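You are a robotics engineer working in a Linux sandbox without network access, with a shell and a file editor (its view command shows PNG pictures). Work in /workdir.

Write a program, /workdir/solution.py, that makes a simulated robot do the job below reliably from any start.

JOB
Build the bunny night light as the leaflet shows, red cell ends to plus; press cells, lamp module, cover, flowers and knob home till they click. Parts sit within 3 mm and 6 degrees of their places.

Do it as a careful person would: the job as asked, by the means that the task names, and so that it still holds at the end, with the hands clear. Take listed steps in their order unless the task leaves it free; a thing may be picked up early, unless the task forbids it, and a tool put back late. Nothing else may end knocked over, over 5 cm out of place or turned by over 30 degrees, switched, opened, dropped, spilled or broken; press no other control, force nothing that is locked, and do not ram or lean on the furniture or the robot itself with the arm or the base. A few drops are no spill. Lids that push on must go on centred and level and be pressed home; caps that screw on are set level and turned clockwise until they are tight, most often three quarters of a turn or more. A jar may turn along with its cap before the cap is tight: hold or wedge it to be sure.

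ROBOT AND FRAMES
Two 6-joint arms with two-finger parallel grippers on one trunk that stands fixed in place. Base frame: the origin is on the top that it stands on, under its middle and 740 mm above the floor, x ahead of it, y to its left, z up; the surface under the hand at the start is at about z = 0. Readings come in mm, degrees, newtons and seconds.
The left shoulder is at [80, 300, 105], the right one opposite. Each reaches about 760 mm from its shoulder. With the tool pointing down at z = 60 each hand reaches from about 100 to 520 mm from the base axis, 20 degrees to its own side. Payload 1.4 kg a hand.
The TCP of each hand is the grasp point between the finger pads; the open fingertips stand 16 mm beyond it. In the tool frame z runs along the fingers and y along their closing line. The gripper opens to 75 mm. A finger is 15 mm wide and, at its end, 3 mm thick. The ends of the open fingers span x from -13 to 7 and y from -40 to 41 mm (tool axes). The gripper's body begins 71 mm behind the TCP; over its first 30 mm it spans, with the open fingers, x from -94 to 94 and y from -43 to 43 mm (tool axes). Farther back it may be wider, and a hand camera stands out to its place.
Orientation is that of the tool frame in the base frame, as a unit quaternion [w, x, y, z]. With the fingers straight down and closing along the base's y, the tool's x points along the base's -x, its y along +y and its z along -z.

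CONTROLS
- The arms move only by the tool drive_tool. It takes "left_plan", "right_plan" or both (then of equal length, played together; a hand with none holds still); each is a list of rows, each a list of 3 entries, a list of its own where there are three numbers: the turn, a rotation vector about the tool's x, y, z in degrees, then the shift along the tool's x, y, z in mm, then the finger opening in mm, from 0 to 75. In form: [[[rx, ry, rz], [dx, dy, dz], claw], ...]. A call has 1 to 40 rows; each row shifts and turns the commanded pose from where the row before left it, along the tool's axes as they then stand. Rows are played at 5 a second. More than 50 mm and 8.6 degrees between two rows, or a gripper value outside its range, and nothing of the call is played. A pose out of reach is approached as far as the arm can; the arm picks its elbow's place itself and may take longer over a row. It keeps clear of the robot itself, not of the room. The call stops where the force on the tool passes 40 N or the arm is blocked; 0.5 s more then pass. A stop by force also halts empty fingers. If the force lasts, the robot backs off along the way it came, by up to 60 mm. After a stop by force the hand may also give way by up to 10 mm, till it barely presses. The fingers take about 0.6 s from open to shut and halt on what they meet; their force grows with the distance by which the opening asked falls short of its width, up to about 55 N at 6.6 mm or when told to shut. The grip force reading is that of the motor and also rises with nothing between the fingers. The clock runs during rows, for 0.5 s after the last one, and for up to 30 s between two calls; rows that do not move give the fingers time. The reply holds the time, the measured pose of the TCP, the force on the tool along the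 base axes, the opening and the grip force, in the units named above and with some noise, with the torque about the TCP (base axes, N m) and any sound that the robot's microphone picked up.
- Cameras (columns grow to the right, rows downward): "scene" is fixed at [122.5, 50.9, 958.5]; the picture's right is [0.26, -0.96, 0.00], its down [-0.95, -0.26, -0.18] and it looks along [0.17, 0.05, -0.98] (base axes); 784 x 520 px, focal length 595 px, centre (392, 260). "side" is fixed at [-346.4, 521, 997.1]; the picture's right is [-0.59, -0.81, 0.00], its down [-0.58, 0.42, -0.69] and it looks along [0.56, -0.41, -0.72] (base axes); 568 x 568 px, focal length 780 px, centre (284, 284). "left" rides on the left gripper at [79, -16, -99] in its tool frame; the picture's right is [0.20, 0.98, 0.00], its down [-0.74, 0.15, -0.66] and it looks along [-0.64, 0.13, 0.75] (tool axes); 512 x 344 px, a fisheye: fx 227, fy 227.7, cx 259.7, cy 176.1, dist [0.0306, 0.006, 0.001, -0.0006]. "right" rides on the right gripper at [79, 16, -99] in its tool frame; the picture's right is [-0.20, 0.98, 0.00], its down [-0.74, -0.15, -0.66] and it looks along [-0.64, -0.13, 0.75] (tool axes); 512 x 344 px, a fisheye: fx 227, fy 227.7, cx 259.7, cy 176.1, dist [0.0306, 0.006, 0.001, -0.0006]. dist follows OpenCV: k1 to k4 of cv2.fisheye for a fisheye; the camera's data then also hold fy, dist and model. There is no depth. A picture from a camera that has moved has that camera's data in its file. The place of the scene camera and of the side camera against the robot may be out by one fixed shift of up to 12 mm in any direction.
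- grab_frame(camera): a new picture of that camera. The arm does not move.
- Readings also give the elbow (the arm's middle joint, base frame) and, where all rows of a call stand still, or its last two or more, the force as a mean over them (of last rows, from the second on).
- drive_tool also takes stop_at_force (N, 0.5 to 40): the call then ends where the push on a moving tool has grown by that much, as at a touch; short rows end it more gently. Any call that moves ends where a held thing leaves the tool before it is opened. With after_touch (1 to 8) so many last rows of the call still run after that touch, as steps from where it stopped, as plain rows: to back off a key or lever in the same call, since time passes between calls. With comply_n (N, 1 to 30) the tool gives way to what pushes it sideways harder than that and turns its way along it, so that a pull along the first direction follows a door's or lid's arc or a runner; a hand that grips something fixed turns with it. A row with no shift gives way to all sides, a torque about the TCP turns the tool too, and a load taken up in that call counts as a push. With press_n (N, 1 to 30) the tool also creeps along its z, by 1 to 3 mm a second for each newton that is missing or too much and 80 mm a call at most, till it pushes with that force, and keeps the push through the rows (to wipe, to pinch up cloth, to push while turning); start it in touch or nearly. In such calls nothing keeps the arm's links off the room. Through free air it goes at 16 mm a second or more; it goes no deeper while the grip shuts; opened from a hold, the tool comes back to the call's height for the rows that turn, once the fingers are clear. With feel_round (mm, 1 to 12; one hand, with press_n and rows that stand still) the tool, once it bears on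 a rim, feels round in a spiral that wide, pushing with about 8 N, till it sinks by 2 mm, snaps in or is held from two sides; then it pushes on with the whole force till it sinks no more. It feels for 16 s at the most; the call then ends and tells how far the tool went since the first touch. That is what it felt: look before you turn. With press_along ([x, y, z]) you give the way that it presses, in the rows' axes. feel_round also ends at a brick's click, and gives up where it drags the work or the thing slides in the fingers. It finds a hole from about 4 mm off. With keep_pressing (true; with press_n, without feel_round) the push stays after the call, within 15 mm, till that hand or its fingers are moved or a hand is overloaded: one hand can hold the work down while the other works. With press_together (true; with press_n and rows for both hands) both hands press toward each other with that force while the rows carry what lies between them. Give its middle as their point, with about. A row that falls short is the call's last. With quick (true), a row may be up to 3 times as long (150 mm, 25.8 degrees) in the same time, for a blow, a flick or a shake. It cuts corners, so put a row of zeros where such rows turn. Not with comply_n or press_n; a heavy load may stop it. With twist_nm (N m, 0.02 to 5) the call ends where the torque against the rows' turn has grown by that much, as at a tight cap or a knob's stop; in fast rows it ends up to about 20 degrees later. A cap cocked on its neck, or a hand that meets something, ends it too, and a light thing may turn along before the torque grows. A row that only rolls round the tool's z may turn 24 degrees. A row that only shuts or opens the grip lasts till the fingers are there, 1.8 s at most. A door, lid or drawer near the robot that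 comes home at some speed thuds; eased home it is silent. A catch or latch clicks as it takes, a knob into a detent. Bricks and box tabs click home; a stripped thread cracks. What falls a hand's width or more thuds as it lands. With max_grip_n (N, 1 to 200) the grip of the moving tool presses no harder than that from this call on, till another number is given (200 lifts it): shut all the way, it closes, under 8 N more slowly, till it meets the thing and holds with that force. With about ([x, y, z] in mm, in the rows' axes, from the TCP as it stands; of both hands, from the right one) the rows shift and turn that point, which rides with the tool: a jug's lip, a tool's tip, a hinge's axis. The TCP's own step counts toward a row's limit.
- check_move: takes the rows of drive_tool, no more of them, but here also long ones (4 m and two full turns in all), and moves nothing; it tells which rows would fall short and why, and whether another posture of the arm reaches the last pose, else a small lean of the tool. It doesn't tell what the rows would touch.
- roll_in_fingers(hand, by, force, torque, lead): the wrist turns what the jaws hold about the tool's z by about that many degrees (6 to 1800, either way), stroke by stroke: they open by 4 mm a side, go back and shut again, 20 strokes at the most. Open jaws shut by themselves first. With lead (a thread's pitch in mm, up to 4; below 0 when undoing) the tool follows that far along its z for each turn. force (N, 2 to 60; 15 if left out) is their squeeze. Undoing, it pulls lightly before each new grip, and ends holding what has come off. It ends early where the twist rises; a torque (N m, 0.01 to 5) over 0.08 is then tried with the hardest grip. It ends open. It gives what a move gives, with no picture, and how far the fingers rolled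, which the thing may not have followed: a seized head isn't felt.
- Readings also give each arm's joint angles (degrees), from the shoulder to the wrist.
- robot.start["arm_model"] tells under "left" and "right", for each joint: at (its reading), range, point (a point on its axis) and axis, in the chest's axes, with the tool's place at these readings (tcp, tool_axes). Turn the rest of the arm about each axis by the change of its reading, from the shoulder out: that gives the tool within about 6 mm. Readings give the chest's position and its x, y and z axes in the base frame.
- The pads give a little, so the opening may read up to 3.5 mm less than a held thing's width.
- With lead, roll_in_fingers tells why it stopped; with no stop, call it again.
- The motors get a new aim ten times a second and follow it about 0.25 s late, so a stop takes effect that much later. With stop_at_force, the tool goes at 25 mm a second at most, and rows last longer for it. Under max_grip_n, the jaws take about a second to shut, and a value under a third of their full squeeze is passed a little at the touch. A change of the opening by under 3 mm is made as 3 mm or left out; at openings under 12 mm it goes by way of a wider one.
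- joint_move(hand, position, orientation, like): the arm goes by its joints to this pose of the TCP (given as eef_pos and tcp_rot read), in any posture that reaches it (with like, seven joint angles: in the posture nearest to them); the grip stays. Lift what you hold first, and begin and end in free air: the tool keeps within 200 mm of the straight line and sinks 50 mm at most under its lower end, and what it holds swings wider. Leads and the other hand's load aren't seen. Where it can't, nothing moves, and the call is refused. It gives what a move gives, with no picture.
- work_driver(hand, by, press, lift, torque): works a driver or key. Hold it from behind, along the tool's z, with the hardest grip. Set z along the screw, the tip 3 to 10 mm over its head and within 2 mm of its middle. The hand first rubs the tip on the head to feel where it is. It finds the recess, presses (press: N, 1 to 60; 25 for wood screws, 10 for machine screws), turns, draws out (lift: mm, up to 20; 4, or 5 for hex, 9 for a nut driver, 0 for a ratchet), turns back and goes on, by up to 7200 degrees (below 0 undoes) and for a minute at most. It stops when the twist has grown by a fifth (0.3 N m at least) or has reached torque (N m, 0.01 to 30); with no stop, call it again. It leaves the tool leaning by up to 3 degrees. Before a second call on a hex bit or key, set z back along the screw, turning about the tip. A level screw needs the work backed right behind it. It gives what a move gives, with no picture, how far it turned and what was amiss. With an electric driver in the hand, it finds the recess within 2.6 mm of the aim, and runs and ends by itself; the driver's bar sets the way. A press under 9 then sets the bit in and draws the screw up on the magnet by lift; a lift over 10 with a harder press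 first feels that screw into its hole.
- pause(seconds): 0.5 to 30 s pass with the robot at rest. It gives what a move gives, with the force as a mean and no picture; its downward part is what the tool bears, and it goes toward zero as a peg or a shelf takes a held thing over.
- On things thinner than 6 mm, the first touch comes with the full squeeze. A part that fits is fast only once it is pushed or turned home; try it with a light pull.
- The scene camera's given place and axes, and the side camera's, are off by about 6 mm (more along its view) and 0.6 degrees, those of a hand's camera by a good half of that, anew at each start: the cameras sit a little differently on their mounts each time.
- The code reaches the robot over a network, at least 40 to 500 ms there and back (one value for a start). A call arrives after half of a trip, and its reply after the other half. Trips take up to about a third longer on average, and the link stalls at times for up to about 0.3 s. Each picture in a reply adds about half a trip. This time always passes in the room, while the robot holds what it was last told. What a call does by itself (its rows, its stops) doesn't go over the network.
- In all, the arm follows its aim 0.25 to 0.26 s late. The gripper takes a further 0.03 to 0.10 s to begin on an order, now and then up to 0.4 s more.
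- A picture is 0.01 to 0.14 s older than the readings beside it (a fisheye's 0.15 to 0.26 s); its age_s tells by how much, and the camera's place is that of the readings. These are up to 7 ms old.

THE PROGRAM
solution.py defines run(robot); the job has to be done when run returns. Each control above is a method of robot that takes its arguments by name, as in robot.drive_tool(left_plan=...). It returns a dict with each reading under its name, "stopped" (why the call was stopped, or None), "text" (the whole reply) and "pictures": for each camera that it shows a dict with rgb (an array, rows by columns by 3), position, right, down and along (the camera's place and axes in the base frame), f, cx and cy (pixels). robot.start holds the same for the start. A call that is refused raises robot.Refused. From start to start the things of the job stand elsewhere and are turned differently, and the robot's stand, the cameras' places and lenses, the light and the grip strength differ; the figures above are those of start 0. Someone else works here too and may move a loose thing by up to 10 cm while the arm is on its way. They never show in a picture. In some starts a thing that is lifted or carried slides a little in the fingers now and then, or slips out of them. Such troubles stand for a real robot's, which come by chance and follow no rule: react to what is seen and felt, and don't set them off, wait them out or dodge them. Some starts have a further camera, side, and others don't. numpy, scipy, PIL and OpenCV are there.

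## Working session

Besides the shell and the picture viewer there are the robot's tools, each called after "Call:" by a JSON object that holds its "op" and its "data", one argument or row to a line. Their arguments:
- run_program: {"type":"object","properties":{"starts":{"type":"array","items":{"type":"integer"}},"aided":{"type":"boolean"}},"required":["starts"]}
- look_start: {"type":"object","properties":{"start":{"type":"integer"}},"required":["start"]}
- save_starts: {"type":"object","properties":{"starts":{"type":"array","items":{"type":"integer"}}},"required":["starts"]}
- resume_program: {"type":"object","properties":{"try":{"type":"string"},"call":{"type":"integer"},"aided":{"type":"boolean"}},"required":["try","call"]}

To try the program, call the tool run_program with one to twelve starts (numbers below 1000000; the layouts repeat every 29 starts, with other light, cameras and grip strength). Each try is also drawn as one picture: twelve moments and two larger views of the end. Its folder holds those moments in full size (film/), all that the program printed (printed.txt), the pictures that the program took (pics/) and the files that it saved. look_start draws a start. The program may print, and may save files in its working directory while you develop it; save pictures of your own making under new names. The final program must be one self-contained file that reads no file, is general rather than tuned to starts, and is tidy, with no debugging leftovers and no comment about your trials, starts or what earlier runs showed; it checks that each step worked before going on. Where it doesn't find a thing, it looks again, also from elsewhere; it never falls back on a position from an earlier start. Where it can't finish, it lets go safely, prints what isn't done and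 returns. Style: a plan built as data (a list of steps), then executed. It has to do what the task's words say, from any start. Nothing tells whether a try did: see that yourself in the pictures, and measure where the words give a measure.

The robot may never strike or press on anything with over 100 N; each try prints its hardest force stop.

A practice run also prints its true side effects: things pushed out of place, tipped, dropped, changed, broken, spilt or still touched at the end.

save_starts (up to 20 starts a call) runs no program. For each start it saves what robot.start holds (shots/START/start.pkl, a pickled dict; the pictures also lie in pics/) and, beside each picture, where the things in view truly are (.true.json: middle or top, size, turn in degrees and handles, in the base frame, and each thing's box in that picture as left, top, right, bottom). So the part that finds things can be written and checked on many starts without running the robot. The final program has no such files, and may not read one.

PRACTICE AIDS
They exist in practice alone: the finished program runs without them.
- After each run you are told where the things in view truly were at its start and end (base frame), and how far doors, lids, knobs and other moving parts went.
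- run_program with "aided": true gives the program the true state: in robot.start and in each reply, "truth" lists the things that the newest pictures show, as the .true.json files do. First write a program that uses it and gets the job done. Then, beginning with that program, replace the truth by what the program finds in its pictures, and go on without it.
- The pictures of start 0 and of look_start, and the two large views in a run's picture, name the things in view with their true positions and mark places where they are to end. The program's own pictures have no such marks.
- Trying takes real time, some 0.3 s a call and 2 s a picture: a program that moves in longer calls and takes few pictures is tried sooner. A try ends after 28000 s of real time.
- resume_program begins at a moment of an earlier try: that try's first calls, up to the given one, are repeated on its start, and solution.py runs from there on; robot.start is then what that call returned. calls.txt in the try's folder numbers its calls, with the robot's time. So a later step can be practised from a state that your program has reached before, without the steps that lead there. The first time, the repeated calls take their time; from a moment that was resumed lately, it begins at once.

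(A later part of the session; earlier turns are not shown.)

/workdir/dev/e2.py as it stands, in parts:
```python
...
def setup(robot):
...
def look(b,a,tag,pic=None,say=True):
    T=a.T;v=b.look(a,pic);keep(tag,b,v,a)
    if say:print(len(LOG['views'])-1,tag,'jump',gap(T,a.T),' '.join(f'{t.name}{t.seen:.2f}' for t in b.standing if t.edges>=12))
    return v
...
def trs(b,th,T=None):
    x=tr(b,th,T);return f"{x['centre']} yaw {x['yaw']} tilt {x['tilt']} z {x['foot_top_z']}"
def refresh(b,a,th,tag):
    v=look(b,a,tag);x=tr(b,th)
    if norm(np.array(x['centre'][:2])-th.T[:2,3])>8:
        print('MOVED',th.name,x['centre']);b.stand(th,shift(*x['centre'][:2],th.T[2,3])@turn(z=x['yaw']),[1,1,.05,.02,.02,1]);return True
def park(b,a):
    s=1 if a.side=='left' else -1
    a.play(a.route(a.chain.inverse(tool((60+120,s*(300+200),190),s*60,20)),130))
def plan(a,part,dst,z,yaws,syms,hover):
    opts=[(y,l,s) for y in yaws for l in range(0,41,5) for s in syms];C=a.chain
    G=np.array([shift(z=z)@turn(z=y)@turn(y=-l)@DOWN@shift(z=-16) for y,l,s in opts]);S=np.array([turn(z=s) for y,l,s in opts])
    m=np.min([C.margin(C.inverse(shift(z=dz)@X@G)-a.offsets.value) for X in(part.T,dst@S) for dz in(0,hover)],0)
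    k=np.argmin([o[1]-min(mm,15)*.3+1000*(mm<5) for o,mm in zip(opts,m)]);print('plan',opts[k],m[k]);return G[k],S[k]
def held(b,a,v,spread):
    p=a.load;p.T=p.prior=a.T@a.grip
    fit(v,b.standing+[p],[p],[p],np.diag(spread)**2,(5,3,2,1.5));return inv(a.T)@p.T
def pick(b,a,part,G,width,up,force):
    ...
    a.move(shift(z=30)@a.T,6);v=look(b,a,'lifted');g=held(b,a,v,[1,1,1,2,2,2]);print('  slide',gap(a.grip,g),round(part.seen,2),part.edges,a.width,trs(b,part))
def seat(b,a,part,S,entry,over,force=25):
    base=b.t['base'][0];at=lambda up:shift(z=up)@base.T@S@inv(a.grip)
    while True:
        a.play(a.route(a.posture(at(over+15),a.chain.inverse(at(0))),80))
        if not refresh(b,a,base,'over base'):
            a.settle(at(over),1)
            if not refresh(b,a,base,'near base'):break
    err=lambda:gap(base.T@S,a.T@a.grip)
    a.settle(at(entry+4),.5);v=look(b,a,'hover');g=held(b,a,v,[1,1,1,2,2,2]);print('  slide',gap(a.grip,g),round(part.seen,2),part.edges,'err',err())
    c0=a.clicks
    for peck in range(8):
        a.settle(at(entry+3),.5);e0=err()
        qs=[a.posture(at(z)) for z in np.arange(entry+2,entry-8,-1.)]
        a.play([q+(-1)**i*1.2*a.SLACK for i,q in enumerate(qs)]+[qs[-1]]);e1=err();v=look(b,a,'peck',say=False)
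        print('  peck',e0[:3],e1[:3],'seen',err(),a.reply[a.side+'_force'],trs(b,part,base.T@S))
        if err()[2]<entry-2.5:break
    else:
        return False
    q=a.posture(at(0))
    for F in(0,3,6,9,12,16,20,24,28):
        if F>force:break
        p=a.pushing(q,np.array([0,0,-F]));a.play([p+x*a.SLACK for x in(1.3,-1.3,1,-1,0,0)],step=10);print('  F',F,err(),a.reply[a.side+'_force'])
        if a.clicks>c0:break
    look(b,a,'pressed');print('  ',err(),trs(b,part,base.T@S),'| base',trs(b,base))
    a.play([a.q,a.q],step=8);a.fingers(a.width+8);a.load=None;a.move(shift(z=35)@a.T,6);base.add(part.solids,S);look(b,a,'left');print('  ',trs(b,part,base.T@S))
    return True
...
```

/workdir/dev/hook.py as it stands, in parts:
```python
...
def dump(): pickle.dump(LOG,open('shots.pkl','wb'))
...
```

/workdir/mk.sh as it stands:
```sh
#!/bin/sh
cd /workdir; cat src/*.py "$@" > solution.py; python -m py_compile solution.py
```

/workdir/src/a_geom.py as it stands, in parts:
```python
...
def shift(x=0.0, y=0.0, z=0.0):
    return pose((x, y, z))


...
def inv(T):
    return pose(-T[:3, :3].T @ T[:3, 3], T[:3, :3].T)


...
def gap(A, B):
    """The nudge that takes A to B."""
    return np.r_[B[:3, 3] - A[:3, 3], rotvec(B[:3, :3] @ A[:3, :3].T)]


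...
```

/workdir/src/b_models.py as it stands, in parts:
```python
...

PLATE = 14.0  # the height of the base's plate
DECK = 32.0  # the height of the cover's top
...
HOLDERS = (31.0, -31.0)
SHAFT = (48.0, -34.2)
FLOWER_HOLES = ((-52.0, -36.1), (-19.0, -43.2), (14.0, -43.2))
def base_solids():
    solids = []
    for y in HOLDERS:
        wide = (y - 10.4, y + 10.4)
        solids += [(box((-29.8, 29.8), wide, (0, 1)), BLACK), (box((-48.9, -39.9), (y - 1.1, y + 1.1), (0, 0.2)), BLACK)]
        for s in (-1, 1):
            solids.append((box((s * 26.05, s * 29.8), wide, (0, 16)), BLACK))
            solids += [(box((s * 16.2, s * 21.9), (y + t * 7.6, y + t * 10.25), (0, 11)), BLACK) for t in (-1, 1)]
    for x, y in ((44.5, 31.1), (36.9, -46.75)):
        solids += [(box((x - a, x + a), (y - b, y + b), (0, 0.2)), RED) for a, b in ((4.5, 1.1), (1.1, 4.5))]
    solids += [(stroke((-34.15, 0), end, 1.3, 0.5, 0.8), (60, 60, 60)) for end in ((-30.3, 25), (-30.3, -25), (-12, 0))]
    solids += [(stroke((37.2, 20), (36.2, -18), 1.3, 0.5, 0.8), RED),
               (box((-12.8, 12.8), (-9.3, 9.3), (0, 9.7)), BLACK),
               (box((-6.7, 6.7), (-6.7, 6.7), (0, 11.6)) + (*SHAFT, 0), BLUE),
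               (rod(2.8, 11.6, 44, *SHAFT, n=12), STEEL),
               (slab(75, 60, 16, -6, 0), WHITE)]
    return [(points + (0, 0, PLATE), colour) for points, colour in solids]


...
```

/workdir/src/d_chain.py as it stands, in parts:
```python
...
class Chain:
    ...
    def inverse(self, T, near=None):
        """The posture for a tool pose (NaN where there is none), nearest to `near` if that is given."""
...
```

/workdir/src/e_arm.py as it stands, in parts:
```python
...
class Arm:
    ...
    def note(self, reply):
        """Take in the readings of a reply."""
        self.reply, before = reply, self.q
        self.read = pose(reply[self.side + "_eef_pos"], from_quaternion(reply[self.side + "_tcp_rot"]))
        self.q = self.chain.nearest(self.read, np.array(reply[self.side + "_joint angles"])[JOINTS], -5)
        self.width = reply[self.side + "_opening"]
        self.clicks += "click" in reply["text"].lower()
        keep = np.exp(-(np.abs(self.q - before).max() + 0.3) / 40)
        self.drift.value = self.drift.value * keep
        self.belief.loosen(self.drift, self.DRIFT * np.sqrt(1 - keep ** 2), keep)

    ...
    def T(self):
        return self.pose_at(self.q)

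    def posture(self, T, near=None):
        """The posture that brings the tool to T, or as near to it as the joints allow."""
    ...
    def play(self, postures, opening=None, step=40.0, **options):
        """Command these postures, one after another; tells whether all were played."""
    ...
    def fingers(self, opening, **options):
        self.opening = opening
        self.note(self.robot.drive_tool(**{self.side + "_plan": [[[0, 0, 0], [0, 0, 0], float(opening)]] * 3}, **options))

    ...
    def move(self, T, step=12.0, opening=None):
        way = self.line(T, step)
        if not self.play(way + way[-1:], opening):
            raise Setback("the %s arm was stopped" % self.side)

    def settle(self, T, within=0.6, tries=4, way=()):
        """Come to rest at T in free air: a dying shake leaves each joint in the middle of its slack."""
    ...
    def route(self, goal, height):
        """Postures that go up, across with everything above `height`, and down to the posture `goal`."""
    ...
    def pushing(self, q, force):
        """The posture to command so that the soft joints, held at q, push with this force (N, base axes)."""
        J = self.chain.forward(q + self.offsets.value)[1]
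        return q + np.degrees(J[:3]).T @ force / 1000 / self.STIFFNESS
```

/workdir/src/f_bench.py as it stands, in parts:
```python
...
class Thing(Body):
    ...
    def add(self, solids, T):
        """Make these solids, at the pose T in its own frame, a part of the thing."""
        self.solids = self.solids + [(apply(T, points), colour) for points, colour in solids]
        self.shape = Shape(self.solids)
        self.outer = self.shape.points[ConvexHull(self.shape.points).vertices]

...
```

View /workdir/start0/pics/000_scene.png

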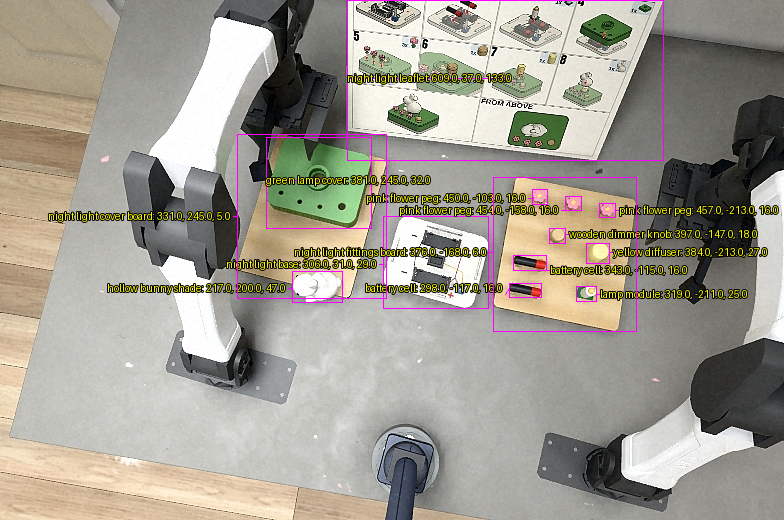

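```bash
cd /workdir && ls runs runs/009* && cat runs/009*/printed.txt | head -120 && cat runs/009*/calls.txt | tail -30 && cat dev/lay.py
```

```text
runs:
003_start0
004_start0
005_start0
005_start12
005_start9
006_start0
007_start0
008_start0
009_start0

runs/009_start0:
calls.txt
film
film.png
pics
printed.txt
shots.pkl
solution.py
left fingers True [ 1.   1.6 -2.7  0.  -0.1 -0.1]
0 start jump [-1.2  0.7  2.6 -1.7  3.2 -0.2] base0.86 cover0.92 mat1.00
right fingers True [-3.1 -2.4  2.6  0.3 -0.2 -0.1]
1 start jump [ 2.3  0.9  1.8  0.4 -1.2 -0.7] diffuser0.41 cell0.77 lamp0.56 knob0.39 flower0.84 flower0.89 flower0.75 tray1.00
plan (180, 0, 0) 7.4344625720530075
2 over cell jump [-3.4 -0.8 -0.3 -0.1  0.  -0.6] base0.67 diffuser0.30 cell0.65 cell0.69 lamp1.00 knob0.81 flower0.79 flower0.80 flower0.71 tray1.00
3 above jump [-0.8  0.7 -0.2  0.  -0.1  0.3] base0.40 diffuser0.20 cell0.57 cell0.51 lamp1.00 knob0.63 flower0.82 flower0.83 tray0.99
4 at jump [ 0.  -0.2 -0.3 -0.  -0.1 -0.1] base0.00 diffuser0.27 cell0.45 cell0.46 lamp1.00 knob0.82 flower0.69 flower0.81 tray1.00
  miss [-0.6 -0.5 -0.3  0.   0.   0.1]
  width 13.0 54.9
5 shut jump [ 0.3  0.1 -0.2  0.   0.  -0. ] diffuser0.31 cell0.44 cell0.53 lamp0.97 knob0.76 flower0.72 flower0.81 tray1.00
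  shifted [-0.1 -0.  -0.  -0.  -0.   0.1] [297.0, -118.0, 16.0] yaw -87.0 tilt 1 z [9.0, 23.0]
  grip err [-0.6  0.1 -0.4 -0.  -0.  -0.1]
6 lifted jump [ 0.4  0.3 -0.1  0.  -0.  -0. ] base0.60 diffuser0.22 cell0.59 lamp1.00 knob0.77 flower0.86 flower0.84 tray0.98
  slide [-0.   0.   0.   0.   0.4  0. ] 0.51 72 13.0 [297.0, -118.0, 40.0] yaw -87.0 tilt 0 z [33.0, 47.0]
7 over base jump [-0.1 -0.4 -4.4 -0.3 -0.3  0. ] base0.83 mat0.93 tray0.98
8 near base jump [-0.4 -0.4 -1.3 -0.1  0.   0. ] base0.83 mat0.92 tray0.99
9 hover jump [-0.8  0.5 -0.5  0.   0.1  0.1] base0.84 mat0.76 tray0.95
  slide [ 0.1  0.1 -0.   0.1  0.1  0.5] 0.62 74 err [-1.   0.9 20.2  0.1  0.2  0.2]
  peck [ 0.2  2.  20.1] [-0.1  0.6  9.4] seen [-0.4  0.2  8.5  0.4  0.   0.2] [1.4, 1.1, 0.3] [336.0, 30.0, 32.0] yaw -91.0 tilt 1 z [24.0, 39.0]
  F 0 [ 0.6  0.2  6.9  0.4 -0.1 -0.1] [-1.4, -0.8, 1.1]
  F 3 [ 0.7  0.3  5.7  0.3 -0.  -0.1] [-1.2, -1.0, 4.4]
  F 6 [ 0.2  0.6  4.7  0.4  0.  -0.1] [-1.6, 0.5, 7.5]
  F 9 [-0.2  0.8  4.2  0.4 -0.1  0.1] [-1.1, -1.2, 7.6]
  !! 34 ['heard: snap']
  F 12 [0.1 0.6 0.  0.3 0.2 0.1] [-1.6, -2.8, 9.1]
  F 16 [-0.3  0.8 -0.3  0.3  0.3  0.1] [-0.1, -0.3, 16.6]
  F 20 [-0.8  1.  -0.9  0.3  0.4  0.1] [-0.9, -1.6, 17.3]
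  F 24 [-1.2  1.2 -1.4  0.3  0.5  0.1] [1.4, -0.1, 24.2]
11 pressed jump [ 1.2 -0.5  2.7 -0.  -0.1 -0. ] base0.84 tray0.94
   [0.1 0.8 1.3 0.3 0.3 0.1] [337.0, 30.0, 25.0] yaw -91.0 tilt 1 z [18.0, 32.0] | base [306.0, 30.0, 29.0] yaw -91.0 tilt 0 z [0.0, 58.0]
12 left jump [-1.4  1.1 -2.1 -0.1 -0.   0.1] base0.72 mat0.98 tray0.99
   [337.0, 30.0, 25.0] yaw -91.0 tilt 1 z [18.0, 32.0]
plan (180, 0, 0) 14.098360280599536
13 over cell jump [-1.2  0.6  1.9  0.1 -0.2  0.1] base0.65 diffuser0.32 cell0.51 knob0.32 flower0.82 flower0.80 flower0.89 tray0.99
14 above jump [ 0.4 -0.2 -0.3  0.   0.1 -0.1] base0.50 diffuser0.30 cell0.43 knob0.55 flower0.81 flower0.83 flower0.78 tray0.99
15 at jump [ 0.2 -1.  -0.2 -0.  -0.1 -0. ] base0.04 diffuser0.26 cell0.43 knob0.45 flower0.81 flower0.74 tray0.99
  miss [ 0.9 -1.1 -0.9 -0.  -0.3 -0.4]
  width 13.0 55.1
16 shut jump [-0.1 -0.4  0.1 -0.  -0.1 -0. ] base0.11 diffuser0.27 cell0.42 knob0.28 flower0.78 flower0.86 tray0.99
  shifted [ 0.1  0.1 -0.  -0.  -0.   0.5] [343.0, -115.0, 16.0] yaw -86.0 tilt 1 z [9.0, 23.0]
  grip err [-0.2  0.2 -0.7 -0.  -0.1 -0.5]
17 lifted jump [ 0.   0.2  0.1  0.  -0.  -0.1] base0.55 diffuser0.37 knob0.38 flower0.78 flower0.86 flower0.80 tray1.00
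  slide [-0.1 -0.  -0.  -0.  -0.1  0.1] 0.51 74 13.0 [341.0, -116.0, 38.0] yaw -87.0 tilt 1 z [31.0, 46.0]
18 over base jump [-1.7  0.7 -2.3 -0.  -0.1  0.1] base0.74 mat0.97 tray0.98
19 near base jump [ 0.1  0.1 -1.2 -0.  -0.1 -0.1] base0.72 mat0.93 tray0.99
20 hover jump [ 0.1 -0.3 -0.2 -0.1 -0.2 -0. ] base0.72 tray0.99
  slide [0.1 0.1 0.1 0.1 0.3 0.9] 0.59 73 err [-0.4 -1.2 18.6 -0.3 -0.1 -0.1]
  peck [-0.7 -1.3 18. ] [ 0.8  0.8 10.6] seen [ 0.4  1.1 10.1  0.5 -0.1 -0.1] [0.1, -0.3, -0.5] [276.0, 31.0, 33.0] yaw -91.0 tilt 1 z [25.0, 40.0]
  F 0 [ 0.1  1.5  7.4  0.8 -0.4 -0.1] [0.4, 0.5, 2.3]
  F 3 [ 0.3  1.4  6.6  0.6 -0.1 -0.2] [-0.9, -1.4, 3.1]
  F 6 [-0.6  1.7  5.5  0.5  0.1 -0.1] [0.1, 1.2, 6.0]
  !! 74 ['heard: snap']
  F 9 [-0.4  1.6  1.6  0.5  0.1 -0.3] [0.2, 1.7, 10.9]
  F 12 [-0.3  1.6  1.2  0.5  0.2 -0.3] [-0.9, -0.9, 10.5]
  F 16 [-0.7  1.8  0.8  0.5  0.3 -0.3] [-1.5, -1.2, 13.3]
  F 20 [-1.   1.8  0.5  0.5  0.5 -0.2] [0.0, -1.7, 16.7]
  F 24 [-1.2  2.  -0.2  0.5  0.6 -0.2] [-1.7, -0.4, 22.3]
22 pressed jump [ 1.  -1.3  2.1  0.1 -0.4  0.1] base0.74 tray1.00
   [-0.1  0.7  1.9  0.5  0.2 -0. ] [275.0, 31.0, 25.0] yaw -92.0 tilt 0 z [18.0, 32.0] | base [306.0, 31.0, 29.0] yaw -91.0 tilt 0 z [0.0, 58.0]
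23 left jump [-1.1  1.  -2.8  0.1  0.1  0.1] base0.66 mat1.00 tray1.00
   [275.0, 31.0, 25.0] yaw -92.0 tilt 0 z [18.0, 32.0]
plan (45, 0, 0) 13.237743165064657
24 over lamp jump [-1.  -1.   3.5  0.  -0.5  0.1] diffuser0.40 lamp0.92 knob0.68 flower0.82 flower0.83 flower0.68 tray1.00
25 above jump [-0.2 -0.1  0.1  0.  -0.2  0. ] diffuser0.17 lamp0.94 knob0.73 flower0.73 flower0.84 flower0.74 tray1.00
26 at jump [-0.2 -1.2  0.   0.1 -0.  -0.1] lamp0.82 knob0.71 flower0.76 flower0.75 tray1.00
  miss [-0.1 -0.8 -0.2  0.1  0.1 -0.1]
  width 14.3 55.1
27 shut jump [ 0.4  0.   0.   0.1 -0.1 -0. ] diffuser0.26 lamp0.79 knob0.65 flower0.75 flower0.80 tray1.00
  shifted [-0.2 -0.8  0.   0.   0.  -0.1] [318.0, -212.0, 25.0] yaw -87.0 tilt 1 z [2.0, 48.0]
  grip err [-0.   0.  -0.1 -0.1 -0.3 -0. ]
28 lifted jump [ 0.1 -0.4  0.3  0.  -0.2 -0.1] diffuser0.49 knob0.68 flower0.76 flower0.87 flower0.81 tray1.00
  slide [ 0.1 -0.1  0.   0.   0.3  0.7] 0.68 90 14.3 [317.0, -212.0, 50.0] yaw -87.0 tilt 1 z [27.0, 73.0]
29 over base jump [ 0.1 -0.4 -2.  -0.4 -0.4 -0.1] base0.85 cover1.00 mat0.99 tray0.99
30 near base jump [-1.2  0.9 -0.5 -0.2 -0.1  0.1] base0.79 cover1.00 mat0.99 tray1.00
31 hover jump [-0.4  0.4 -0.2 -0.1 -0.2  0.1] base0.78 cover1.00 mat1.00 tray0.97
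  slide [ 0.2 -0.2 -0.   0.5  0.3  0.1] 0.7 90 err [ 0.3  0.1 11.9 -0.1  0.1  0.3]
  peck [-0.6  0.8  9. ] [0.9 0.2 5.3] seen [ 0.7 -0.7  5.6  0.4 -0.5  0.1] [-0.2, -1.4, 1.5] [306.0, 31.0, 45.0] yaw -91.0 tilt 1 z [22.0, 68.0]
  peck [ 0.  -0.4  9. ] [0.6 0.2 5.5] seen [ 0.7 -0.6  5.5  0.2 -0.4 -0.1] [0.3, -0.4, 1.3] [307.0, 31.0, 45.0] yaw -91.0 tilt 1 z [22.0, 68.0]
  peck [ 0.1  0.4 10.8] [0.1 0.5 5.7] seen [ 0.6 -0.5  5.3  0.3 -0.4 -0. ] [0.8, -0.7, 2.2] [307.0, 32.0, 45.0] yaw -91.0 tilt 1 z [22.0, 68.0]
  peck [-0.5  0.1  8.6] [-0.1  0.7  5.7] seen [ 0.4 -0.3  5.7  0.5 -0.6 -0. ] [-0.4, -1.8, 0.0] [306.0, 32.0, 45.0] yaw -91.0 tilt 0 z [23.0, 68.0]
  peck [0.9 0.1 8.4] [ 0.8 -0.1  5.8] seen [-0.2  0.3  5.5  0.2 -0.4  0.3] [0.9, -1.0, 1.4] [306.0, 33.0, 45.0] yaw -91.0 tilt 2 z [22.0, 69.0]
  peck [ 0.6  1.2 11.8] [0.8 0.  6.1] seen [-0.   0.1  5.8  0.5 -0.3  0. ] [0.4, 0.1, 3.3] [306.0, 33.0, 46.0] yaw -91.0 tilt 1 z [23.0, 69.0]
  peck [ 0.8  1.1 11.7] [-0.2  1.   5.5] seen [ 0.   0.1  5.5  0.5 -0.3  0.3] [0.5, -0.7, -0.2] [307.0, 33.0, 45.0] yaw -91.0 tilt 1 z [22.0, 68.0]
  peck [ 0.4  0.9 10.1] [-0.5  0.6  5.1] seen [-0.   0.1  5.2  0.4 -0.4  0. ] [-1.9, -0.7, 0.5] [307.0, 33.0, 45.0] yaw -91.0 tilt 1 z [22.0, 68.0]
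121 231.6 s drive_tool
122 234.1 s drive_tool
123 236.6 s drive_tool
124 239.0 s drive_tool
125 241.9 s drive_tool
126 242.0 s grab_frame
127 244.9 s drive_tool
128 247.3 s drive_tool
129 249.8 s drive_tool
130 252.2 s drive_tool
131 255.1 s drive_tool
132 255.2 s grab_frame
133 258.1 s drive_tool
134 260.6 s drive_tool
135 263.0 s drive_tool
136 265.5 s drive_tool
137 268.3 s drive_tool
138 268.4 s grab_frame
139 271.3 s drive_tool
140 273.7 s drive_tool
141 276.2 s drive_tool
142 278.6 s drive_tool
143 281.5 s drive_tool
144 281.6 s grab_frame
145 284.5 s drive_tool
146 286.9 s drive_tool
147 289.4 s drive_tool
148 291.8 s drive_tool
149 294.7 s drive_tool
150 294.8 s grab_frame
from lib import *
def truth(n):
    out={}
    for cam in('scene','side','left','right'):
        try:t=json.load(open(f'/workdir/shots/{n}/pics/000_{cam}.true.json'))
        except FileNotFoundError:continue
        for x in (t['things'] if isinstance(t,dict) else t):out[x['name'],tuple(x['centre'])]=x
    o={}
    for (k,c),x in out.items():o.setdefault(k.split()[-1] if 'board' not in k else k.split()[-2]+'board',[]).append(x)
    return o
def TT(x,z=None):return shift(*x['centre'][:2],x['foot_top_z'][0] if z is None else z)@turn(z=x['yaw'])
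if __name__=='__main__':
  for n in range(29):
    t=truth(n);st=pickle.load(open(f'../shots/{n}/start.pkl','rb'));C={h:Chain(st,h) for h in('left','right')}
    B=TT(t['base'][0],0)
    def best(src,dst,z,yaws,syms,hs=('right',),hover=25):
        res=[]
        for h in hs:
            opts=[(y,l,s) for y in yaws for l in range(-10,41,5) for s in syms]
            G=np.array([shift(z=z)@turn(z=y)@turn(y=-l)@DOWN@shift(z=-8) for y,l,s in opts]);S=np.array([dst@turn(z=s) for y,l,s in opts])
            m=np.min([C[h].margin(C[h].inverse(shift(z=dz)@X@G)) for X in(src,S) for dz in(0,hover)],0)
            ok=[(abs(o[1]),o[1]) for o,mm in zip(opts,m) if mm>5]
            res.append(f'{min(ok)[1]:3d}' if ok else '  X')
        return '/'.join(res)
    s=f"{n:2d} B{np.round(B[:2,3])} {yaw_of(B):5.0f} "
    s+='cell '+' '.join(best(TT(c),B@shift(0,y,15),10,(0,180),(0,)) for c in t['cell'][:1] for y in HOLDERS)
    s+=' lamp '+best(TT(t['module'][0],9),B@shift(z=24),22,range(0,360,15),(0,180))
    s+=' flo '+' '.join(best(TT(t['peg'][0],9),B@shift(x,y,46),17,range(0,360,60),range(0,360,60)) for x,y in FLOWER_HOLES)
    s+=' knob '+best(TT(t['knob'][0],9),B@shift(*SHAFT,47),13,range(0,360,15),(0,))+best(TT(t['knob'][0],9),B@shift(*SHAFT,47),13,range(0,360,15),range(0,360,30))
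    s+=' dif '+best(TT(t['diffuser'][0],9),B@shift(z=50),28,range(0,360,15),range(0,360,30))
    if 'cover' in t:s+=' cover '+best(TT(t['cover'][0]),B@shift(z=14),42,range(0,360,15),(0,),('left','right'),55)
    if 'shade' in t:s+=' bunny '+best(TT(t['shade'][0]),B@shift(z=46),30,(0,180),(0,),('left','right'),50)
    print(s)
```

```bash
cd /workdir && sed -i 's/^PLATE = 14.0/PLATE = 16.0/; s/(box((-29.8, 29.8), wide, (0, 1)), BLACK)/(box((-29.8, 29.8), wide, (0, 2)), BLACK)/; s/(rod(2.8, 11.6, 44, \*SHAFT, n=12), STEEL)/(rod(2.8, 11.6, 42, *SHAFT, n=12), STEEL)/; s/(slab(75, 60, 16, -6, 0), WHITE)/(slab(75, 60, 16, -PLATE, 0), WHITE)/' src/b_models.py && sed -i 's/self.clicks += "click" in reply\["text"\].lower()/self.clicks += any(sound in reply["text"] for sound in ("snap", "click"))/' src/e_arm.py && python - <<'E'
s=open('dev/e2.py').read()
s=s[:s.index('def seat(')]
s+='''
def seat(b,a,part,S,entry,over,force=25,need=2.5,pecks=4,up=35,ramp=True):
    base=b.t['base'][0];at=lambda up:shift(z=up)@base.T@S@inv(a.grip)
    while True:
        a.play(a.route(a.posture(at(over+15),a.chain.inverse(at(0))),95))
        if not refresh(b,a,base,'over base'):
            a.settle(at(over),1)
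            if not refresh(b,a,base,'near base'):break
    err=lambda:gap(base.T@S,a.T@a.grip)
    a.settle(at(entry+4),.5);v=look(b,a,'hover');g=held(b,a,v,[1,1,1,2,2,2]);print('  slide',gap(a.grip,g),round(part.seen,2),part.edges,'err',err(),trs(b,part,base.T@S),'| base',trs(b,base))
    c0=a.clicks
    for peck in range(pecks):
        a.settle(at(entry+3),.5);e0=err()
        qs=[a.posture(at(z)) for z in np.arange(entry+2,(entry-8 if entry<16 else -1),-1.)]
        a.play([q+(-1)**i*1.2*a.SLACK for i,q in enumerate(qs)]+[qs[-1]]);e1=err();v=look(b,a,'peck',say=False)
        print('  peck',e0[:3],e1[:3],'seen',err(),a.reply[a.side+'_force'],trs(b,part,base.T@S))
        if err()[2]<entry-need:break
    q=a.posture(at(0))
    for F in(0,3,6,9,12,16,20,24,28):
        if F>force:break
        p=a.pushing(q,np.array([0,0,-F]));a.play([p+x*a.SLACK for x in(1.3,-1.3,1,-1,0,0)],step=10);print('  F',F,err(),a.reply[a.side+'_force'])
        if a.clicks>c0:break
    v=look(b,a,'pressed');g=held(b,a,v,[1,1,1,2,2,2]);print('  ',err(),'slide',gap(a.grip,g),trs(b,part,base.T@S),'| base',trs(b,base))
    a.play([a.q,a.q],step=8);a.fingers(a.width+8);a.load=None;a.move(shift(z=up)@a.T,6);base.add(part.solids,S);look(b,a,'left');print('  ',trs(b,part,base.T@S))
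    return True
def run(robot):
    b=setup(robot);L,R=b.arms['left'],b.arms['right'];t=b.t;base=t['base'][0]
    try:
        park(b,L)
        for c,y in zip(t['cell'],HOLDERS):
            S=shift(0,y,PLATE+2);G,sym=plan(R,c,base.T@S,2.5,(0,180),(0,),25);pick(b,R,c,G,14,18,200)
            seat(b,R,c,S@sym,14,25)
        c=t['lamp'][0];S=shift(0,0,PLATE+10);G,sym=plan(R,c,base.T@S,14,range(0,360,15),(0,180),25);pick(b,R,c,G,16,28,200)
        seat(b,R,c,S@sym,7,20)
        park(b,R)
        c=t['cover'][0];S=shift(0,0,PLATE);G,sym=plan(L,c,base.T@S,34,range(0,360,15),(0,),55);pick(b,L,c,G,40,22,200)
        seat(b,L,c,S@sym,36,58,need=28,pecks=2)
        park(b,L)
        for c,(x,y) in zip(t['flower'],FLOWER_HOLES):
            S=shift(x,y,PLATE+DECK);G,sym=plan(R,c,base.T@S,9,range(0,360,60),range(0,360,60),25);pick(b,R,c,G,21,22,200)
            seat(b,R,c,S@sym,6,25)
        c=t['knob'][0];S=shift(*SHAFT,PLATE+DECK+1);G,sym=plan(R,c,base.T@S,5,range(0,360,15),(0,),25);pick(b,R,c,G,22,22,200)
        seat(b,R,c,S@sym,9,28)
        c=t['diffuser'][0];S=shift(0,0,PLATE+DECK);G,sym=plan(R,c,base.T@S,20,range(0,360,15),range(0,360,30),25);pick(b,R,c,G,26,24,12)
        seat(b,R,c,S@sym,17,28,force=3,need=12,pecks=2)
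        park(b,R)
    finally: dump()
'''
open('dev/e3.py','w').write(s)
E
./mk.sh dev/hook.py dev/e3.py
```

```text
(no output)
```

Call:
{"op": "run_program", "data": {
  "starts": [0],
  "aided": true
}}

```text
start 0: the program ran to its end; ended at 831 s after 422 calls; force stops 0; side effects: none; picture: runs/010_start0/film.png
truly, at the start (base frame, mm): night light base middle [306.0, 31.0, 29.0], turned -91.0 degrees; yellow diffuser middle [384.0, -213.0, 27.0], turned -85.0 degrees; hollow bunny shade middle [217.0, 200.0, 47.0], turned -71.0 degrees; battery cell middle [298.0, -117.0, 16.0], turned -87.0 degrees; battery cell middle [343.0, -115.0, 16.0], turned -87.0 degrees; lamp module middle [319.0, -211.0, 25.0], turned -87.0 degrees; green lamp cover middle [381.0, 245.0, 32.0], turned -89.0 degrees; wooden dimmer knob middle [397.0, -147.0, 18.0], turned -87.0 degrees; pink flower peg middle [450.0, -103.0, 16.0], turned -87.0 degrees; pink flower peg middle [454.0, -158.0, 16.0], turned -87.0 degrees; pink flower peg middle [457.0, -213.0, 16.0], turned -87.0 degrees; night light cover board middle [331.0, 245.0, 5.0], turned -89.0 degrees; night light fittings board middle [376.0, -168.0, 6.0], turned -87.0 degrees; night light leaflet middle [609.0, 37.0, 133.0], turned -82.0 degrees
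truly, at the end (base frame, mm): night light base middle [306.0, 32.0, 29.0], turned -91.0 degrees; yellow diffuser middle [305.0, 32.0, 65.0], turned -62.0 degrees; hollow bunny shade middle [217.0, 200.0, 47.0], turned -71.0 degrees; battery cell middle [337.0, 32.0, 25.0], turned -92.0 degrees; battery cell middle [275.0, 33.0, 25.0], turned -92.0 degrees; lamp module middle [307.0, -6.0, 25.0], turned 89.0 degrees; green lamp cover middle [306.0, 33.0, 38.0], turned -92.0 degrees; wooden dimmer knob middle [254.0, -2.0, 58.0], turned -167.0 degrees; pink flower peg middle [271.0, 86.0, 54.0], turned -91.0 degrees; pink flower peg middle [263.0, 53.0, 54.0], turned 149.0 degrees; pink flower peg middle [262.0, 20.0, 54.0], turned 148.0 degrees; night light cover board middle [331.0, 245.0, 5.0], turned -89.0 degrees; night light fittings board middle [376.0, -168.0, 6.0], turned -87.0 degrees
.7  0.7 -0.   0.5] [-0.6, -1.0, 5.4]
  F 6 [ 0.4  1.4  8.5  0.9 -0.3  0.2] [1.8, -0.2, 9.8]
  F 9 [-0.   1.6  8.1  0.8 -0.2  0.2] [-0.4, -0.9, 12.1]
  F 12 [ 0.2  1.3  7.9  0.8 -0.4  0.3] [-0.7, -0.5, 12.8]
  F 16 [-0.   1.4  7.4  0.9 -0.2  0.1] [-0.2, -1.3, 18.4]
  F 20 [-0.1  1.1  7.   0.8 -0.2  0.2] [-0.1, -1.4, 21.6]
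  F 24 [-0.5 -1.   3.8  0.2  0.4 -0.1] [-0.5, -0.8, 24.0]
104 pressed jump [ 1.6  1.5  1.7  0.  -0.  -0.3] base0.42 tray0.81
   [ 1.2  0.6  5.4  0.2  0.4 -0.3] slide [ 0.3 -0.1  0.4 -0.3 -0.7 -0. ] [270.0, -12.0, 66.0] yaw -91.0 tilt 0 z [57.0, 75.0] | base [306.0, 32.0, 29.0] yaw -91.0 tilt 0 z [0.0, 58.0]
105 left jump [-0.7 -1.3 -0.9 -0.2  0.1  0.1] base0.71 mat0.98 tray0.92
   [254.0, -2.0, 58.0] yaw -168.0 tilt 90 z [44.0, 71.0]
plan (0, 0, 30) 7.890463811141544
106 over diffuser jump [ 1.3 -2.1  2.2  0.1 -0.3  0. ] diffuser0.46 tray1.00
107 above jump [-0.1 -0.6 -0.   0.  -0.1  0.1] diffuser0.45 tray1.00
108 at jump [-0.   0.1  0.2 -0.  -0.1  0.1] diffuser0.39 tray1.00
  miss [-0.7  0.  -0.1 -0.   0.   0.1]
  width 25.3 13.5
109 shut jump [-0.1  0.1  0.   0.  -0.1 -0. ] diffuser0.41 tray1.00
  shifted [ 0.4 -0.2 -0.   0.   0.  -0.1] [383.0, -213.0, 27.0] yaw -85.0 tilt 0 z [9.0, 44.0]
  grip err [-0.3  1.  -0.1  0.   0.   0.2]
110 lifted jump [ 0.4 -0.2  0.  -0.  -0.1  0. ] tray1.00
  slide [-0.   0.   0.2 -0.2  0.5  0. ] 0.29 62 25.3 [382.0, -213.0, 49.0] yaw -85.0 tilt 1 z [32.0, 67.0]
111 over base jump [-0.6  0.2 -0.5 -0.  -0.1 -0. ] base0.70 mat1.00 tray0.98
112 near base jump [ 0.   0.1 -0.2 -0.  -0.1 -0.1] base0.72 mat1.00 tray1.00
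113 hover jump [-0.8  0.  -0.2 -0.1  0.   0.2] base0.68 mat1.00 tray1.00
  slide [-0.2 -0.8 -0.1  0.1 -0.3  0. ] 0.54 63 err [-0.6  0.  20.6 -0.1  0.1  0.2] [304.0, 32.0, 85.0] yaw -61.0 tilt 0 z [67.0, 102.0] | base [306.0, 32.0, 29.0] yaw -91.0 tilt 0 z [0.0, 58.0]
  peck [ 0.4  1.3 21.3] [-0.1  1.   0.8] seen [-0.   0.6  0.8  0.3 -0.2  0.1] [-0.7, 0.6, 0.2] [305.0, 32.0, 65.0] yaw -61.0 tilt 0 z [47.0, 83.0]
  F 0 [-0.1  0.5  0.8  0.2 -0.3  0. ] [0.0, -0.3, -0.2]
  F 3 [-0.4 -0.   0.2  0.  -0.2  0. ] [-0.4, -1.0, 2.5]
115 pressed jump [ 0.3  0.2  0.1  0.1 -0.  -0. ] base0.69 mat0.98 tray1.00
   [-0.1  0.2  0.4  0.1 -0.2  0. ] slide [ 0.  -0.2 -0.1 -0.1 -0.3 -0. ] [305.0, 32.0, 65.0] yaw -61.0 tilt 0 z [47.0, 82.0] | base [306.0, 32.0, 29.0] yaw -91.0 tilt 0 z [0.0, 58.0]
116 left jump [ 0.4  0.  -0.1 -0.1 -0.1 -0.1] base0.66 mat1.00 tray0.97
   [305.0, 32.0, 65.0] yaw -62.0 tilt 0 z [47.0, 82.0]
```

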